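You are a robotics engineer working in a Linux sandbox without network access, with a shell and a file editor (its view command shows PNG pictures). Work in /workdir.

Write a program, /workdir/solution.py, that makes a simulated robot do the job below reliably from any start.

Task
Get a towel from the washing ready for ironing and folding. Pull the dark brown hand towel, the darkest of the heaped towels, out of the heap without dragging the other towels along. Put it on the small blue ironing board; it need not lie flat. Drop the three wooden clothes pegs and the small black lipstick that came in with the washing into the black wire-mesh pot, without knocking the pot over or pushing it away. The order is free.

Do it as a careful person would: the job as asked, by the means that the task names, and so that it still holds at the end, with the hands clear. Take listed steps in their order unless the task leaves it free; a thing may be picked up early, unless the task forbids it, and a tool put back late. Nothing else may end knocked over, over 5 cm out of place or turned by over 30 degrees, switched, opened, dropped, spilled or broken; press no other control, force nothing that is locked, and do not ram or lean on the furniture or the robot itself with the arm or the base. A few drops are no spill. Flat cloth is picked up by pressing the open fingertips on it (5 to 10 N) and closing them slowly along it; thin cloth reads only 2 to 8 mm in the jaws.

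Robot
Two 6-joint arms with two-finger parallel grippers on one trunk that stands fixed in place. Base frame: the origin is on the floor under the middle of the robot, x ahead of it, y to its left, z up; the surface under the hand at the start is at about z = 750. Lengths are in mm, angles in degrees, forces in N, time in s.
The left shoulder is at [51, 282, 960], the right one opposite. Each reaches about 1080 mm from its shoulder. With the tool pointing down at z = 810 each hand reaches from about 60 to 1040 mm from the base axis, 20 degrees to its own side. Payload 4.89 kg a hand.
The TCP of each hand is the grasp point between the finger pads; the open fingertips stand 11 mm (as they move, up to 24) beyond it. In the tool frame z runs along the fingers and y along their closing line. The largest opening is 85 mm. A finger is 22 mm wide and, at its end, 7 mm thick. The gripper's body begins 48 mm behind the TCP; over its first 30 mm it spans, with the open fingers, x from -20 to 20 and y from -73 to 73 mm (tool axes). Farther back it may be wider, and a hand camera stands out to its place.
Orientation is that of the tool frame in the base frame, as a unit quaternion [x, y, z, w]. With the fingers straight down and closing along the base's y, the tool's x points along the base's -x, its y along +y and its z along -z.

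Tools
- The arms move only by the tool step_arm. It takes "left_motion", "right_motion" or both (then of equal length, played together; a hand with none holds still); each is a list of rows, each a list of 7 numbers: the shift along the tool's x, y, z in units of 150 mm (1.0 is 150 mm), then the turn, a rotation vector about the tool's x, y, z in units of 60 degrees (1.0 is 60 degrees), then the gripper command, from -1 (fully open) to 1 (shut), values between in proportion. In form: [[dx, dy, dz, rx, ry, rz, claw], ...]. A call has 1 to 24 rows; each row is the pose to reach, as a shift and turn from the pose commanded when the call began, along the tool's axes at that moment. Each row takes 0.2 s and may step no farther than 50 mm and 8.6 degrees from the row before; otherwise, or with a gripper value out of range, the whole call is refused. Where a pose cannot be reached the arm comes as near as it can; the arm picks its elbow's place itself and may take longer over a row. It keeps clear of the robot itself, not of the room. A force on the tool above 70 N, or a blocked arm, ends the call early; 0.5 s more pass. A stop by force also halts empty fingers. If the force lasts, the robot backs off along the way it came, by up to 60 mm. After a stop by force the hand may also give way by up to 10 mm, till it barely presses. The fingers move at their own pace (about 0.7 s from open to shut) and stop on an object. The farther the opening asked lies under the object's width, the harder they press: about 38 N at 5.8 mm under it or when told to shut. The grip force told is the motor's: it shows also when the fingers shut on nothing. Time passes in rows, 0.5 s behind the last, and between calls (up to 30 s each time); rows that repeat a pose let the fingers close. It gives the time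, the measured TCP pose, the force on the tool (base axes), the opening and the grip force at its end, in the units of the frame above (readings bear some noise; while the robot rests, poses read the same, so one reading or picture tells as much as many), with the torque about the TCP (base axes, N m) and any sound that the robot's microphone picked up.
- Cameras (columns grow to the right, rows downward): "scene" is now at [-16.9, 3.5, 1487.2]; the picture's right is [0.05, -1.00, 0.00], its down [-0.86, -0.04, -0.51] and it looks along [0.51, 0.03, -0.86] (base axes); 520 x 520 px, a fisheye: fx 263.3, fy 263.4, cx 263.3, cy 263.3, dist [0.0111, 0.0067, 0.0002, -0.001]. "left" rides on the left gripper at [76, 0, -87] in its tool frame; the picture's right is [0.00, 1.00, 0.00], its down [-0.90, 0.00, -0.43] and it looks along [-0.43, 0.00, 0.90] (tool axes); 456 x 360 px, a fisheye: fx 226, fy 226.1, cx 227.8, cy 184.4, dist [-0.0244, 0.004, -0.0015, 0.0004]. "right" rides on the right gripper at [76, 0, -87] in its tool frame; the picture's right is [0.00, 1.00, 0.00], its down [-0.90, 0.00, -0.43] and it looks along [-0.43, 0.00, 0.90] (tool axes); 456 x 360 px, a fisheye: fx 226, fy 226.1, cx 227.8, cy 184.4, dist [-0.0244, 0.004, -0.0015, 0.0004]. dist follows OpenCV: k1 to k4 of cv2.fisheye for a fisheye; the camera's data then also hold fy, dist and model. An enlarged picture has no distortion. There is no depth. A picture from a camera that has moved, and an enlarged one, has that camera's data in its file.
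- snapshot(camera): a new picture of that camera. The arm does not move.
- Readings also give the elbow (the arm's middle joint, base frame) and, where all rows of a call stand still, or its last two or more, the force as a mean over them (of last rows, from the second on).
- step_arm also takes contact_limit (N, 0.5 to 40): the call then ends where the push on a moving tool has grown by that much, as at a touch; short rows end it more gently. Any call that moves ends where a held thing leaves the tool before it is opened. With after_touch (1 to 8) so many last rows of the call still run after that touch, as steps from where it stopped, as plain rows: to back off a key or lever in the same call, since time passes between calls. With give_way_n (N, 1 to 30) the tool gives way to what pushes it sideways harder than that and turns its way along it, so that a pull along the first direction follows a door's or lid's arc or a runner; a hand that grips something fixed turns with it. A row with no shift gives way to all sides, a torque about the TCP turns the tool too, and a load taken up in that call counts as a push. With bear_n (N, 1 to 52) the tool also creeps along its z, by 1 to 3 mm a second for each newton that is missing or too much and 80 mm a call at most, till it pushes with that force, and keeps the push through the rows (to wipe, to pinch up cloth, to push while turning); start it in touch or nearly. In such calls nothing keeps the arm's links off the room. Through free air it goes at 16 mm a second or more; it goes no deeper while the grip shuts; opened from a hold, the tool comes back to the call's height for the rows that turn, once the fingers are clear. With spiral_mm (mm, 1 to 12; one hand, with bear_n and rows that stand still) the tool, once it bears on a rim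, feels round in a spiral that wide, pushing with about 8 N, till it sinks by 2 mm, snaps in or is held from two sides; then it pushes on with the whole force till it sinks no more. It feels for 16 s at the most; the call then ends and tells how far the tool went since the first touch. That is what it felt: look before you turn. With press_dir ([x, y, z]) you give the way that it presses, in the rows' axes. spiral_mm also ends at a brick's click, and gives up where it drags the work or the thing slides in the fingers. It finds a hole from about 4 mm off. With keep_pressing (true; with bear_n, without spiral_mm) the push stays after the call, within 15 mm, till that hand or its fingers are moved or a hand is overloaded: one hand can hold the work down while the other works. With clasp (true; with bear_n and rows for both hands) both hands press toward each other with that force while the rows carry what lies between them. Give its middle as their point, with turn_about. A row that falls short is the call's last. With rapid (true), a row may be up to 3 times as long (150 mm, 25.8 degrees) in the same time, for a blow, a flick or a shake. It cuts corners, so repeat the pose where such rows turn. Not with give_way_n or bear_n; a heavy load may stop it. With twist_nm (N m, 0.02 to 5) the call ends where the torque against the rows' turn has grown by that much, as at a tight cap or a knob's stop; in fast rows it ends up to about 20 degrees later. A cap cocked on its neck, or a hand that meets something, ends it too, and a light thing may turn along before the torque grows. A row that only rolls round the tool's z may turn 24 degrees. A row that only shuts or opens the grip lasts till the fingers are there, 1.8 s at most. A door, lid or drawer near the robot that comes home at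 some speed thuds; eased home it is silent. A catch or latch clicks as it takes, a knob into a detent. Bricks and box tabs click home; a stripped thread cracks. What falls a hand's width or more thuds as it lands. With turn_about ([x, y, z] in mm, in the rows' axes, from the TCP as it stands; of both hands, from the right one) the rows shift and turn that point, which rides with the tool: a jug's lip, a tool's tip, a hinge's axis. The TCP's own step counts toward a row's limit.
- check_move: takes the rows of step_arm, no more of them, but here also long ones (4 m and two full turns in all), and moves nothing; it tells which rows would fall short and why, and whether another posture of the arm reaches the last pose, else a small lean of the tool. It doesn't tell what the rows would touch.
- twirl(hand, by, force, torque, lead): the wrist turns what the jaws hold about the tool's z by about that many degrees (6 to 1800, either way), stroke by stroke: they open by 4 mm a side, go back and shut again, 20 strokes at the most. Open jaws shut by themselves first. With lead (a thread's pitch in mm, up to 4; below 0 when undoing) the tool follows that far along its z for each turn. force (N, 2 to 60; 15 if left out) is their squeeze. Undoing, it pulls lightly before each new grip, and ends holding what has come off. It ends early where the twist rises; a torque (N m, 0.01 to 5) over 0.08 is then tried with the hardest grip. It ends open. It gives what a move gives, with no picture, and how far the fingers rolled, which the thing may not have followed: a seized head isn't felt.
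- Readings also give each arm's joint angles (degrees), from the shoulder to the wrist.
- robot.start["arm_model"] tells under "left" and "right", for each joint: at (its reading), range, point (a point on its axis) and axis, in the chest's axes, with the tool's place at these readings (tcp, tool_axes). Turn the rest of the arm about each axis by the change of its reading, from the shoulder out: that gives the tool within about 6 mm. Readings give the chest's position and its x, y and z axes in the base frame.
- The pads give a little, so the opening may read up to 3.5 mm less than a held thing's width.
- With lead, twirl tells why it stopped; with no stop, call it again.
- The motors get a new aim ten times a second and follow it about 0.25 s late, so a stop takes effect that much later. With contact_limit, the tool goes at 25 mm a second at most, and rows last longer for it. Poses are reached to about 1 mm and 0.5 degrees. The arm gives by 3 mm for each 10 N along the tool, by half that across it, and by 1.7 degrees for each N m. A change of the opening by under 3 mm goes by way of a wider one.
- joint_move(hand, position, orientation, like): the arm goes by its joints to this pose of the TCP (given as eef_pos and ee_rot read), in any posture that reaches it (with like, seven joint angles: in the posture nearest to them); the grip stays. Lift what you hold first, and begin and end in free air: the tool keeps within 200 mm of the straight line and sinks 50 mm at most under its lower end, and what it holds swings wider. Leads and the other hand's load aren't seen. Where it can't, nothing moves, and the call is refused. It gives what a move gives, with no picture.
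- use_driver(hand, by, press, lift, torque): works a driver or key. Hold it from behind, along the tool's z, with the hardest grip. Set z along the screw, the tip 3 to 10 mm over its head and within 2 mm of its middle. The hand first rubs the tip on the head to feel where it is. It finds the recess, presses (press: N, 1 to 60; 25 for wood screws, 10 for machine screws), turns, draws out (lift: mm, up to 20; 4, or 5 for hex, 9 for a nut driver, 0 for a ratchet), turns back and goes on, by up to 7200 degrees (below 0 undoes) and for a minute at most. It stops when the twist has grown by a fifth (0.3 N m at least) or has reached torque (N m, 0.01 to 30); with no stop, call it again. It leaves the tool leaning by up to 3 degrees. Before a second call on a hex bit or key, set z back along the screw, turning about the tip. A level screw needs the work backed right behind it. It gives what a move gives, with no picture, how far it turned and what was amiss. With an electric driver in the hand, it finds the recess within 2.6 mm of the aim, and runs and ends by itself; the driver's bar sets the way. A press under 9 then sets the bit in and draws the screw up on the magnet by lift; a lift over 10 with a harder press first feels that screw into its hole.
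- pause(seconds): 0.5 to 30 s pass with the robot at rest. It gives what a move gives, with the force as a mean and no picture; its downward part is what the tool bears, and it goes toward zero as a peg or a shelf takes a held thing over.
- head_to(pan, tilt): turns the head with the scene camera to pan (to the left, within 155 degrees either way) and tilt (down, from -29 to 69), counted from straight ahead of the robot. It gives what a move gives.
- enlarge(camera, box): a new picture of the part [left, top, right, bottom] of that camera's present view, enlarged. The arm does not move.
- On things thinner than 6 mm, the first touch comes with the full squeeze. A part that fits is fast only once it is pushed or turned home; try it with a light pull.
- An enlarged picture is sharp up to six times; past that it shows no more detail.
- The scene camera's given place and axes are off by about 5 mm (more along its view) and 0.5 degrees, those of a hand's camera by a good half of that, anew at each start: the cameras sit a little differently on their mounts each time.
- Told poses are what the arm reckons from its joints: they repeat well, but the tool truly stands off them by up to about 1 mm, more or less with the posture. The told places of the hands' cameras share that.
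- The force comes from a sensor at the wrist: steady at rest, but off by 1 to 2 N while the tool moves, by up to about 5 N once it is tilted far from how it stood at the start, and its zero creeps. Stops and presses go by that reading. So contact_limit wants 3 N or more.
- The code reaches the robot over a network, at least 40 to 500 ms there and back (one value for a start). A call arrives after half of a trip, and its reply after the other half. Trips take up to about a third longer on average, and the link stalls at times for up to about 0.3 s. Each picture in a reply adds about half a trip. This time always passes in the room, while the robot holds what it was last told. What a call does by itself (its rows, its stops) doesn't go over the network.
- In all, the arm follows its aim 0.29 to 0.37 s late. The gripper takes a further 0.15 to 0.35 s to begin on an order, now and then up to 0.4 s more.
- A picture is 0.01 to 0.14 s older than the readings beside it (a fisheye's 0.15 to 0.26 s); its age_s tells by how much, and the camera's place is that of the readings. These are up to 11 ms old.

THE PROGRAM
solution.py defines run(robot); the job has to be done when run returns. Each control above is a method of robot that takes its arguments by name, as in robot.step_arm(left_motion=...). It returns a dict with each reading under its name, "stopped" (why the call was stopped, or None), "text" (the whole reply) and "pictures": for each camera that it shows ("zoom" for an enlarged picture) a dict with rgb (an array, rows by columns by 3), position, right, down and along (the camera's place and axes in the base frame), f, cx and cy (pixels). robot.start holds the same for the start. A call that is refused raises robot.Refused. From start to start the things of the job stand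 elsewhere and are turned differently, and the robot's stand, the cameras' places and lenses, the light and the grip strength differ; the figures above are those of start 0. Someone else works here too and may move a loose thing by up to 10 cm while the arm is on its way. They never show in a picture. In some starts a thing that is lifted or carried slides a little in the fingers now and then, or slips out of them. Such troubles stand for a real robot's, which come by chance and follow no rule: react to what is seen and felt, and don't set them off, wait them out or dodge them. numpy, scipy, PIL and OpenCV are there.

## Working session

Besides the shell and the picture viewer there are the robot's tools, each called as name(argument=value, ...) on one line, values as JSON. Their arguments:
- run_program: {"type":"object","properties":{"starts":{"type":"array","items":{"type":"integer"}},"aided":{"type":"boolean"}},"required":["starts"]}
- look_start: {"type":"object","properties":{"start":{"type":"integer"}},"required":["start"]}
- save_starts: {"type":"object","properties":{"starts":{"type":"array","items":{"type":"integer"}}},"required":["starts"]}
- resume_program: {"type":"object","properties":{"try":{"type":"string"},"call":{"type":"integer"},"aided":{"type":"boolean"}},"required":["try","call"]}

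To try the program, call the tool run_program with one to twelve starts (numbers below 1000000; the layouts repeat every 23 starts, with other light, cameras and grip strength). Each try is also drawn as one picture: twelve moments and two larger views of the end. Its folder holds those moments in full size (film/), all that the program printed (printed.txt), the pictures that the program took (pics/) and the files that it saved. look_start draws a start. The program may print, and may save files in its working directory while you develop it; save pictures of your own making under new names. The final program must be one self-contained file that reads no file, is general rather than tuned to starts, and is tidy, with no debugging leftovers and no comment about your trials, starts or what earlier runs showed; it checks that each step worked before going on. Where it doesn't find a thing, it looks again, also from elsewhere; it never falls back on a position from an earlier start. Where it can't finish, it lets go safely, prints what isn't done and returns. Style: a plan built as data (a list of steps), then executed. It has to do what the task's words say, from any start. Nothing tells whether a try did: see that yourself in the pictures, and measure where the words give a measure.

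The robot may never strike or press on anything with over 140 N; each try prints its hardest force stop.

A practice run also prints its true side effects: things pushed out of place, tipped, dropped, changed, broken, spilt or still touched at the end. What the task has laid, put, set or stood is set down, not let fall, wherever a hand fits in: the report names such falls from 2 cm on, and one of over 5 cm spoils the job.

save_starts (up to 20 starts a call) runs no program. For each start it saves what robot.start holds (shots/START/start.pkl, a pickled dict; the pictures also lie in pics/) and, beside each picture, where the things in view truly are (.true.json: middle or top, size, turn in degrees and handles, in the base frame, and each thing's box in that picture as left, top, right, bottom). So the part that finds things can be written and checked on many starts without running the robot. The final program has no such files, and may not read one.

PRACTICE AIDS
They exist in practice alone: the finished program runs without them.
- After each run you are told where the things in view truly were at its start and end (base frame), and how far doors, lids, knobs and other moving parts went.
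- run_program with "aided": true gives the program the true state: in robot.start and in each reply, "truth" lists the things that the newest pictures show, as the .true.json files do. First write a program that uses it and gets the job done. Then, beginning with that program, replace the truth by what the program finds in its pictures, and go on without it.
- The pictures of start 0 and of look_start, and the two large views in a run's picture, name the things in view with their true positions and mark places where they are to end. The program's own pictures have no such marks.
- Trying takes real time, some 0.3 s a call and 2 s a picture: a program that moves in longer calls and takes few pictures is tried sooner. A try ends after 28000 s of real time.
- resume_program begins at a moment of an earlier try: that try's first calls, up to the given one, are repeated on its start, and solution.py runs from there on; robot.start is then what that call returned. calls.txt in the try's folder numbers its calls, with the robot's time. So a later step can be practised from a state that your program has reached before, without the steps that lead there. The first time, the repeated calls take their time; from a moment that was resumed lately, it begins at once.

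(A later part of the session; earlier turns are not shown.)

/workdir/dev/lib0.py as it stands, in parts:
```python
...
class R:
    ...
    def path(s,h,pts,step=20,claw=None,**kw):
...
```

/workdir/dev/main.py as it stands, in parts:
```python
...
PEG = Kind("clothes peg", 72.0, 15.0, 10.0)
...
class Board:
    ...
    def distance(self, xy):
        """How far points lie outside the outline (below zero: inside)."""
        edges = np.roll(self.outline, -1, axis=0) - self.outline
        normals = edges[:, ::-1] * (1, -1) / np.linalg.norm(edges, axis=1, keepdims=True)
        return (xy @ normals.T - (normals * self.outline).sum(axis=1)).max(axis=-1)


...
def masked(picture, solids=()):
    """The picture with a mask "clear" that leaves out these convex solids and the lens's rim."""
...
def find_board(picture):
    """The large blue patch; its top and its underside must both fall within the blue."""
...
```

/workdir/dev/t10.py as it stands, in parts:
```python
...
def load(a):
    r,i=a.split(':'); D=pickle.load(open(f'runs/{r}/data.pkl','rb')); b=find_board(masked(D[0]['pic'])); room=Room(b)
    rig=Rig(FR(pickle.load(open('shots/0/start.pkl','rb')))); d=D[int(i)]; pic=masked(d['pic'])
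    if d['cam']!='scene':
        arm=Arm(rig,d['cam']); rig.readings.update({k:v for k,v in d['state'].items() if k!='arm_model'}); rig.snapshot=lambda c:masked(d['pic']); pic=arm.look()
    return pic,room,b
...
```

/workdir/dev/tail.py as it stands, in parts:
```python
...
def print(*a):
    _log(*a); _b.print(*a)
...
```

View /workdir/v/s217.png

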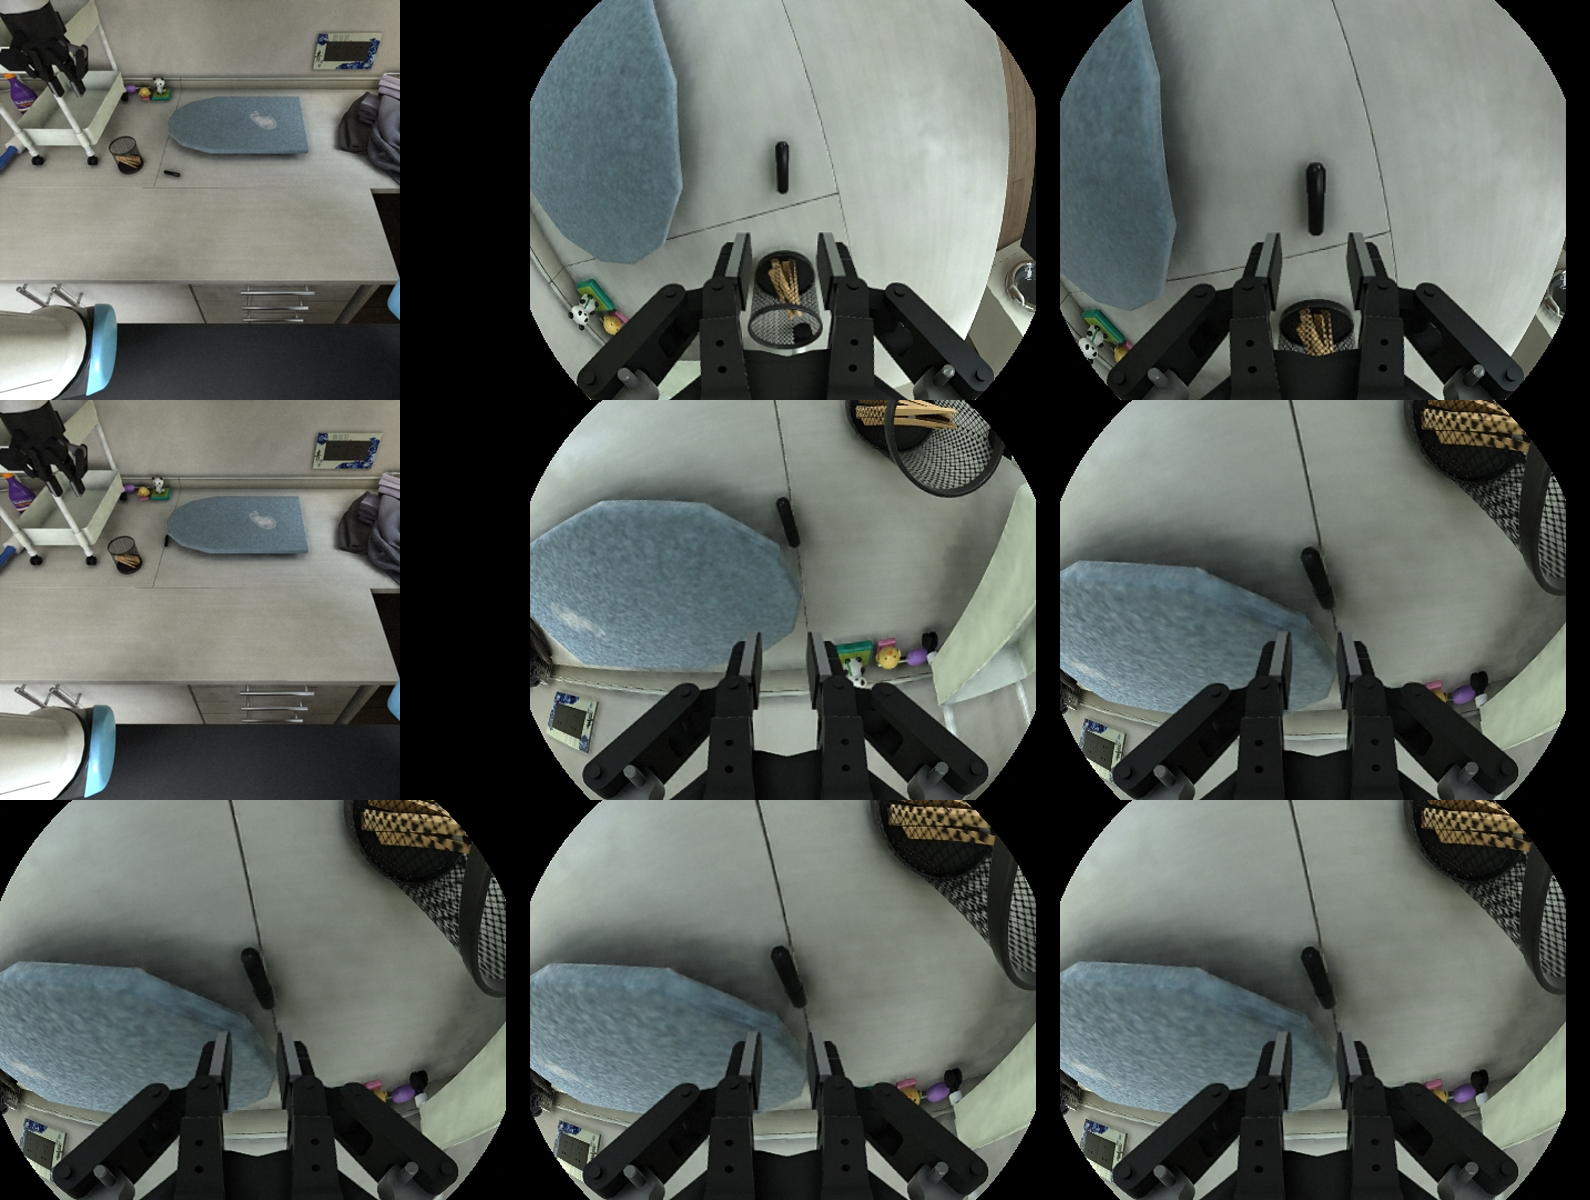

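```bash
cd /workdir && cp dev/main.py dev/main_014.py && cat > dev/patch_resume.py <<'E'


# ---- development: the pegs are in the pot already; the towel is left out
_make_plan = make_plan
def make_plan(job):
    job.dropped[PEG] = 3
    return [s._replace(tries=min(s.tries, TRIES)) for s in _make_plan(job) if 'towel' not in s.goal]
TRIES = 2
E
cat dev/main.py dev/tail.py dev/patch_resume.py > solution.py; sed -n 1,3p runs/015_start217/calls.txt
```

```text
1 3.0 s step_arm
2 5.2 s step_arm
3 6.7 s head_to
```

resume_program(try="runs/015_start217", call=90, aided=true)

```text
start 217: the program ran to its end; ended at 208 s after 30 calls; force stops 0; side effects: none; picture: runs/016_start217/film.png
truly, at the start (base frame, mm): dark brown hand towel middle [838.0, -451.0, 763.0], its own corners [[921.0, -584.0, 753.0], [636.0, -484.0, 754.0], [686.0, -534.0, 754.0], [899.0, -609.0, 759.0]], 27% lying open; table ironing board top [820.0, 10.0, 800.0], turned -90.0 degrees; clothes peg middle [418.0, 59.0, 755.0], turned 108.0 degrees; pen pot middle [646.0, 406.0, 799.0], turned 41.0 degrees; clothes peg middle [554.0, 68.0, 755.0], turned 38.0 degrees; clothes peg middle [567.0, -28.0, 755.0], turned 0.0 degrees; black lipstick middle [605.0, 261.0, 757.0], turned -106.0 degrees; cream trolley middle [838.0, 625.0, 1132.0], turned -90.0 degrees; slate grey hand towel middle [716.0, -523.0, 816.0], its own corners [[870.0, -479.0, 837.0], [518.0, -496.0, 735.0], [559.0, -637.0, 819.0], [889.0, -665.0, 753.0]], 26% lying open; trolley castor middle [657.0, 533.0, 778.0], turned to 0.0 degrees (shut 0.0, open 360.0); trolley wheel middle [652.0, 533.0, 765.0], turned to 0.0 degrees (shut 0.0, open 360.0); clothes peg jaw middle [554.0, 58.0, 755.0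], turned to -0.0 degrees (shut 0.0, open 17.0); table ironing board middle [820.0, 60.0, 775.0], turned -90.0 degrees; dark mauve bath towel middle [743.0, -594.0, 792.0], its own corners [[925.0, -470.0, 778.0], [585.0, -736.0, 753.0], [528.0, -659.0, 808.0], [856.0, -391.0, 849.0]], 11% lying open; clothes peg jaw middle [561.0, -35.0, 755.0], turned to -0.0 degrees (shut 0.0, open 17.0)
truly, at the end (base frame, mm): dark brown hand towel middle [838.0, -451.0, 763.0], its own corners [[921.0, -584.0, 753.0], [636.0, -484.0, 754.0], [686.0, -534.0, 754.0], [899.0, -609.0, 759.0]], 27% lying open; table ironing board top [820.0, 10.0, 800.0], turned -90.0 degrees; clothes peg middle [642.0, 404.0, 791.0], turned 100.0 degrees; pen pot middle [646.0, 406.0, 799.0], turned 41.0 degrees; clothes peg middle [640.0, 407.0, 780.0], turned -99.0 degrees; clothes peg middle [649.0, 406.0, 774.0], turned -91.0 degrees; black lipstick middle [755.0, 305.0, 757.0], turned 7.0 degrees; clear box lid middle [403.0, -788.0, 833.0], turned to -0.0 degrees (shut 0.0, open 100.0); black brush case middle [408.0, -710.0, 788.0], turned -90.0 degrees; grey make-up box middle [408.0, -774.0, 786.0], turned -90.0 degrees; clothes peg jaw middle [650.0, 400.0, 788.0], turned to -0.0 degrees (shut 0.0, open 17.0); clothes peg jaw middle [637.0, 415.0, 777.0], turned to -0.0 degrees (shut 0.0, open 17.0); slate grey hand towel middle [716.0, -523.0, 816.0], its own corners [[870.0, -479.0, 837.0], [518.0, -496.0, 735.0], [559.0, -637.0, 819.0], [889.0, -665.0, 753.0]], 26% lying open; clear storage box middle [405.0, -788.0, 790.0], turned -90.0 degrees
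truly, parts that move: trolley castor turns from 0 (shut) to 360 (open) degrees: 0 at the start, 0 to 0 on the way, 0 at the end; trolley wheel turns from 0 (shut) to 360 (open) degrees: 0 at the start, 0 to 0 on the way, 0 at the end; clothes peg jaw turns from 0 (shut) to 17 (open) degrees: -0 at the start, -0 to -0 on the way, -0 at the end; clothes peg jaw turns from 0 (shut) to 17 (open) degrees: -0 at the start, -0 to -0 on the way, -0 at the end; clear box lid turns from 0 (shut) to 100 (open) degrees: -0 at the start, -0 to -0 on the way, -0 at the end; clothes peg jaw turns from 0 (shut) to 17 (open) degrees: -0 at the start, -0 to -0 on the way, -0 at the end; clothes peg jaw turns from 0 (shut) to 17 (open) degrees: -0 at the start, -0 to -0 on the way, -0 at the end; top white drawer unit drawer slides from 0 (shut) to 475 (open) mm: 0 at the start, 0 to 0 on the way, 0 at the end
Setback in the step to drop lipstick 1 of 1 into the pot: the fingers did not come down on the counter beside it.
Setback in the step to drop lipstick 1 of 1 into the pot: the fingers did not come down on the counter beside it.
Not done: drop lipstick 1 of 1 into the pot.
calls 30 sim 207.9 real 104
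```

```bash
cd /workdir && cp dev/main_014.py solution.py && cut -c1-220 runs/016_start217/log.txt; cat > dev/t19.py <<'E'
import sys, pickle; sys.path.insert(0,'dev')
from main import *
D=pickle.load(open('runs/016_start217/data.pkl','rb'))
for i,d in enumerate(D):
    if d['tag'] in('scene','left'):
        b=find_board(masked(d['pic']))
        print(i,d['tag'], None if b is None else b.outline.round().astype(int).tolist(), b and b.distance(np.array([755,305.])).round(1))
print([t for t in D[0]['truth'] if 'board' in t['name']])
E
python3 dev/t19.py
```

```text
#2 pic0 scene [('dark brown', [838, -451, 763]), ('slate grey', [716, -523, 816])]
    find_board ([670.0, -182.5], [967.5, 302.5], 129356)
    find_towels ([824.0, -389.0], 36640, 28072)
#3 pic1 sceneZ 
    find_pot [643.0, 404.0]
    find_small_things [('lip', [755.0, 303.0], 7), ('lip', [660.0, 536.0], 47)]
#4 r 6s t 166.3 [729.6, -351.8, 1000.2] F [-0.5, -0.3, 0.0] gap 85.2 J [-6, 25, 0, 80, 105, 90, -12] 
#5 pic2 scene [('dark brown', [838, -451, 763]), ('slate grey', [716, -523, 816]), ('dark mauve', [743, -594, 792]), ('mauve grey', [784, -670, 827])]
    find_board ([670.0, -182.5], [965.0, 302.5], 128428)
#6 pic3 right [('dark brown', [838, -451, 763]), ('slate grey', [716, -523, 816]), ('dark mauve', [743, -594, 792]), ('mauve grey', [784, -670, 827])]
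    find_board ([665.0, -185.0], [955.0, 237.5], 90241)
#7 r 6s t 170.3 [480.0, -620.5, 1179.8] F [0.0, 0.1, 0.2] gap 85.2 J [-42, -6, 0, 90, 84, 90, -42] 
#8 pic4 scene [('dark brown', [838, -451, 763]), ('slate grey', [716, -523, 816])]
    find_board ([662.5, -185.0], [962.5, 300.0], 130394)
    find_towels ([817.0, -391.0], 36408, 28012)
#9 pic5 sceneZ 
    find_pot [638.0, 401.0]
    find_small_things [('lip', [750.0, 301.0], 7), ('lip', [655.0, 534.0], 48)]
    plan_grasp (5.42, 'left', [731.6, 299.6, 776.5], -8, -24, 25.0)
#10 l 6s t 174.7 [731.7, 299.2, 920.6] F [1.1, 0.1, -0.5] gap 24.8 J [-3, 24, 0, 105, 153, 86, -9] 
#11 pic6 left 
    find_pot [649.0, 404.0]
    find_small_things [('lip', [761.0, 304.0], 4)]
    plan_grasp (6.18, 'left', [742.2, 303.7, 776.5], -11, -24, 25.0)
#12 l 4s t 177.0 [742.4, 304.2, 835.0] F [0.8, 0.1, -0.5] gap 24.8 J [-4, 33, 0, 106, 163, 84, -13] 
#13 pic7 left 
    find_pot None
    find_small_things [('lip', [757.0, 305.0], 5)]
    plan_grasp (5.64, 'left', [738.1, 304.4, 776.5], -10, -24, 25.0)
#14 l 2s t 178.8 [738.4, 304.3, 835.0] F [1.1, -0.4, -0.8] gap 24.8 J [-4, 33, 0, 107, 163, 84, -13] 
#15 l 3s t 180.6 [737.9, 304.0, 819.3] F [0.1, 0.6, 0.4] gap 24.8 J [-4, 35, 0, 107, 165, 85, -13] stopped in row 6 (left hand): the force on the tool changed 
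Setback in the step to drop lipstick 1 of 1 into the pot: the fingers did not come down on the counter beside it.
#16 l 7s t 184.3 [477.4, 358.6, 1178.7] F [0.2, -0.1, -0.5] gap 24.8 J [-10, -12, 0, 96, 84, 90, -10] 
#17 pic8 scene [('dark brown', [838, -451, 763]), ('slate grey', [716, -523, 816])]
    find_board ([662.5, -185.0], [962.5, 300.0], 130581)
    find_towels ([817.0, -390.0], 35784, 27468)
#18 pic9 sceneZ 
    find_pot [638.0, 401.0]
    find_small_things [('lip', [750.0, 301.0], 7), ('lip', [656.0, 534.0], 47)]
    plan_grasp (6.72, 'left', [731.5, 299.7, 776.5], -8, -24, 25.0)
#19 l 6s t 188.9 [730.9, 300.1, 919.2] F [1.0, 0.1, -0.7] gap 24.8 J [-3, 24, 0, 105, 152, 86, -9] 
#20 pic10 left 
    find_pot [649.0, 404.0]
    find_small_things [('lip', [759.0, 304.0], 5)]
    plan_grasp (7.07, 'left', [740.8, 303.7, 776.5], -10, -24, 25.0)
#21 l 3s t 191.5 [741.6, 304.1, 835.4] F [1.2, -0.1, -0.6] gap 24.8 J [-4, 33, 0, 107, 163, 84, -13] 
#22 pic11 left 
    find_pot None
    find_small_things [('lip', [758.0, 304.0], 5)]
    plan_grasp (7.03, 'left', [738.9, 304.0, 776.5], -10, -24, 25.0)
#23 l 2s t 193.2 [738.6, 304.2, 834.7] F [1.3, 0.2, -0.9] gap 24.8 J [-3, 33, 0, 107, 164, 85, -12] 
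#24 l 3s t 195.1 [738.4, 303.5, 819.6] F [0.7, 0.3, 0.0] gap 24.8 J [-4, 35, 0, 108, 166, 84, -12] stopped in row 6 (left hand): the force on the tool changed 
Setback in the step to drop lipstick 1 of 1 into the pot: the fingers did not come down on the counter beside it.
#25 l 8s t 198.7 [481.3, 358.1, 1181.7] F [0.0, 0.1, -0.5] gap 24.8 J [-10, -11, 0, 94, 83, 90, -10] 
#26 pic12 scene [('dark brown', [838, -451, 763]), ('slate grey', [716, -523, 816])]
    find_board ([662.5, -185.0], [962.5, 300.0], 130509)
    find_towels ([818.0, -391.0], 36028, 27796)
#27 pic13 sceneZ 
    find_pot [638.0, 401.0]
    find_small_things [('lip', [750.0, 301.0], 8), ('lip', [655.0, 533.0], 47)]
#28 l 7s t 203.8 [637.9, 340.0, 1029.2] F [0.0, -0.3, 0.3] gap 85.2 J [-5, 12, 0, 93, 105, 90, -96] 
#29 pic14 left 
    find_small_things [('lip', [657.0, 528.0], 2)]
#30 l 6s t 207.9 [479.6, 359.7, 1179.3] F [0.2, -0.1, -0.3] gap 85.2 J [-10, -12, 0, 95, 83, 90, -10] 
Not done: drop lipstick 1 of 1 into the pot.
calls 30 sim 207.9 real 104
0 scene [[868, 292], [830, 302], [800, 302], [765, 295], [755, 290], [712, 248], [692, 208], [672, 148], [670, -170], [678, -182], [948, -182], [960, -175], [968, -78], [962, 140], [925, 238]] 13.4
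2 scene [[875, 290], [828, 302], [775, 298], [758, 290], [728, 265], [702, 232], [672, 148], [670, 125], [670, -155], [680, -182], [950, -180], [960, -172], [965, -105], [960, 140], [922, 240]] 14.8
4 scene [[828, 302], [798, 302], [768, 295], [745, 282], [705, 238], [678, 165], [670, 122], [668, -108], [670, -168], [680, -182], [930, -182], [952, -180], [962, -170], [968, -115], [965, 135], [922, 240], [878, 288]] 14.8
6 left [[802, 302], [760, 292], [710, 242], [675, 145], [675, 62], [705, 2], [802, -152], [822, -175], [950, -170], [958, -158], [960, 135], [942, 188], [890, 275], [875, 290], [835, 302]] 13.3
7 left [[902, -10], [938, 45], [938, 60], [832, 225], [758, 280], [748, 280], [710, 245], [680, 160], [692, 125], [772, -2], [790, -10]] 25.0
8 scene [[872, 292], [832, 302], [798, 302], [768, 295], [752, 288], [702, 232], [675, 158], [670, 105], [668, -98], [670, -168], [680, -182], [915, -182], [955, -180], [960, -175], [965, -158], [968, -100], [965, 132], [932, 222], [908, 258]] 14.5
10 left [[805, 302], [762, 295], [710, 242], [675, 145], [675, 60], [740, -55], [792, -135], [825, -175], [948, -170], [958, -152], [960, 138], [942, 188], [888, 275], [870, 292], [835, 302]] 12.4
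11 left [[862, -60], [888, -40], [948, 30], [948, 50], [832, 225], [758, 280], [748, 280], [710, 245], [680, 162], [682, 150], [710, 95], [778, -10], [845, -60]] 25.0
12 scene [[868, 292], [830, 302], [795, 302], [760, 292], [715, 250], [698, 220], [670, 142], [668, -125], [670, -165], [680, -182], [918, -182], [955, -180], [960, -175], [965, -148], [968, -65], [965, 128], [930, 230], [918, 248]] 13.4
14 left [[878, 288], [832, 300], [788, 300], [752, 290], [708, 245], [670, 142], [672, -108], [810, -170], [855, -170], [860, -165], [958, 78], [955, 150], [920, 245]] 13.7
[{'name': 'table ironing board', 'top': [820.0, 10.0, 800.0], 'size': [360.0, 280.0], 'yaw': -90.0}]
```

```bash
cd /workdir && grep -H "plan_grasp" runs/01[23]_*/log.txt | sed -E 's/runs\/([0-9]+_start[0-9]+)\/log.txt: *plan_grasp \(/\1 /' | sort -k2 -g -r | head -24; grep -c "" runs/01[23]_*/log.txt | wc -l; grep -H Setback runs/0{08,10,12,13,14,15}_*/printed.txt | cut -c1-170
```

```text
012_start99 2.95, 'left', [468.6, 208.3, 774.1], -166, 0, 25.0)
012_start99 2.2, 'left', [467.2, 207.8, 774.1], -167, 0, 25.0)
012_start105 1.62, 'left', [730.1, 139.6, 774.9], -73, -12, 36.0)
012_start105 1.59, 'left', [730.6, 140.7, 774.9], -72, -12, 36.0)
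012_start105 1.45, 'left', [720.4, -221.3, 775.9], -78, -12, 25.0)
013_start128 1.4, 'left', [743.5, 142.9, 774.9], -71, -12, 36.0)
012_start105 1.4, 'left', [723.6, -236.1, 775.9], -78, -12, 25.0)
012_start105 1.32, 'left', [727.2, 139.6, 774.9], -70, -12, 36.0)
012_start99 1.31, 'left', [449.4, 209.4, 774.1], 0, 0, 25.0)
012_start99 1.31, 'left', [448.9, 209.5, 774.1], 0, 0, 25.0)
012_start99 1.22, 'left', [467.3, 209.6, 774.1], -2, 0, 25.0)
012_start105 1.13, 'left', [715.9, -218.7, 775.9], -74, -12, 25.0)
013_start122 1.11, 'left', [463.3, 213.8, 774.1], 0, 0, 25.0)
013_start128 1.09, 'left', [735.6, -230.2, 775.9], -74, -12, 25.0)
013_start122 1.08, 'left', [466.9, 209.5, 774.1], -1, 0, 25.0)
012_start111 0.88, 'left', [467.1, 331.4, 774.9], -150, -12, 36.0)
012_start111 0.84, 'left', [472.0, 327.4, 773.1], 12, 0, 36.0)
013_start122 0.83, 'left', [465.8, 207.7, 774.1], -1, 0, 25.0)
013_start128 0.77, 'left', [736.3, 137.8, 775.9], -88, -12, 25.0)
012_start95 0.74, 'left', [702.1, -36.0, 773.6], -48, -12, 46.0)
012_start111 0.7, 'left', [476.7, 327.5, 774.9], -151, -12, 36.0)
013_start137 0.67, 'left', [521.9, 254.8, 774.9], 123, -12, 36.0)
013_start137 0.61, 'left', [522.1, 255.9, 774.9], 128, -12, 36.0)
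012_start111 0.61, 'left', [478.7, 331.8, 773.1], 14, 0, 36.0)
20
runs/008_start55/printed.txt:Setback in the step to drop clothes peg 1 of 3 into the pot: the pot is not where it was seen.
runs/008_start55/printed.txt:Setback in the step to drop clothes peg 1 of 3 into the pot: the pot is not where it was seen.
runs/008_start55/printed.txt:Setback in the step to drop clothes peg 1 of 3 into the pot: the pot is not where it was seen.
runs/008_start55/printed.txt:Setback in the step to drop clothes peg 1 of 3 into the pot: the pot is not where it was seen.
runs/008_start55/printed.txt:Setback in the step to drop clothes peg 1 of 3 into the pot: the pot is not where it was seen.
runs/008_start55/printed.txt:Setback in the step to drop clothes peg 2 of 3 into the pot: the pot is not where it was seen.
runs/008_start55/printed.txt:Setback in the step to drop clothes peg 2 of 3 into the pot: the pot is not where it was seen.
runs/008_start55/printed.txt:Setback in the step to drop clothes peg 2 of 3 into the pot: the pot is not where it was seen.
runs/008_start55/printed.txt:Setback in the step to drop clothes peg 2 of 3 into the pot: the pot is not where it was seen.
runs/008_start55/printed.txt:Setback in the step to drop clothes peg 2 of 3 into the pot: the pot is not where it was seen.
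runs/008_start55/printed.txt:Setback in the step to drop clothes peg 3 of 3 into the pot: the pot is not where it was seen.
runs/008_start55/printed.txt:Setback in the step to drop clothes peg 3 of 3 into the pot: the pot is not where it was seen.
runs/008_start55/printed.txt:Setback in the step to drop clothes peg 3 of 3 into the pot: it does not stay in one place.
runs/008_start55/printed.txt:Setback in the step to drop clothes peg 3 of 3 into the pot: the pot is not where it was seen.
runs/008_start55/printed.txt:Setback in the step to drop lipstick 1 of 1 into the pot: the pot is not where it was seen.
runs/008_start55/printed.txt:Setback in the step to drop lipstick 1 of 1 into the pot: the fingers did not shut on it.
runs/008_start55/printed.txt:Setback in the step to drop lipstick 1 of 1 into the pot: the pot is not where it was seen.
runs/008_start55/printed.txt:Setback in the step to drop lipstick 1 of 1 into the pot: the pot is not where it was seen.
runs/008_start55/printed.txt:Setback in the step to drop lipstick 1 of 1 into the pot: the pot is not where it was seen.
runs/008_start60/printed.txt:Setback in the step to drop lipstick 1 of 1 into the pot: the fingers did not shut on it.
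runs/012_start105/printed.txt:Setback in the step to drop lipstick 1 of 1 into the pot: it slipped out of the fingers.
runs/012_start108/printed.txt:Setback in the step to drop lipstick 1 of 1 into the pot: the fingers did not shut on it.
runs/012_start99/printed.txt:Setback in the step to drop clothes peg 2 of 3 into the pot: the fingers did not come down on the counter beside it.
runs/013_start137/printed.txt:Setback in the step to drop clothes peg 3 of 3 into the pot: it is not where it was seen.
runs/014_start206/printed.txt:Setback in the step to drop lipstick 1 of 1 into the pot: the fingers did not shut on it.
runs/014_start209/printed.txt:Setback in the step to drop lipstick 1 of 1 into the pot: it slipped out of the fingers.
runs/014_start209/printed.txt:Setback in the step to drop lipstick 1 of 1 into the pot: it is not where it was seen.
runs/014_start211/printed.txt:Setback in the step to drop lipstick 1 of 1 into the pot: the fingers did not shut on it.
runs/015_start214/printed.txt:Setback in the step to drop clothes peg 2 of 3 into the pot: it is not where it was seen.
runs/015_start217/printed.txt:Setback in the step to drop lipstick 1 of 1 into the pot: it slipped out of the fingers.
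runs/015_start217/printed.txt:Setback in the step to drop lipstick 1 of 1 into the pot: the fingers did not come down on the counter beside it.
runs/015_start217/printed.txt:Setback in the step to drop lipstick 1 of 1 into the pot: the fingers did not come down on the counter beside it.
runs/015_start217/printed.txt:Setback in the step to drop lipstick 1 of 1 into the pot: the fingers did not come down on the counter beside it.
runs/015_start217/printed.txt:Setback in the step to drop lipstick 1 of 1 into the pot: the fingers did not come down on the counter beside it.
```

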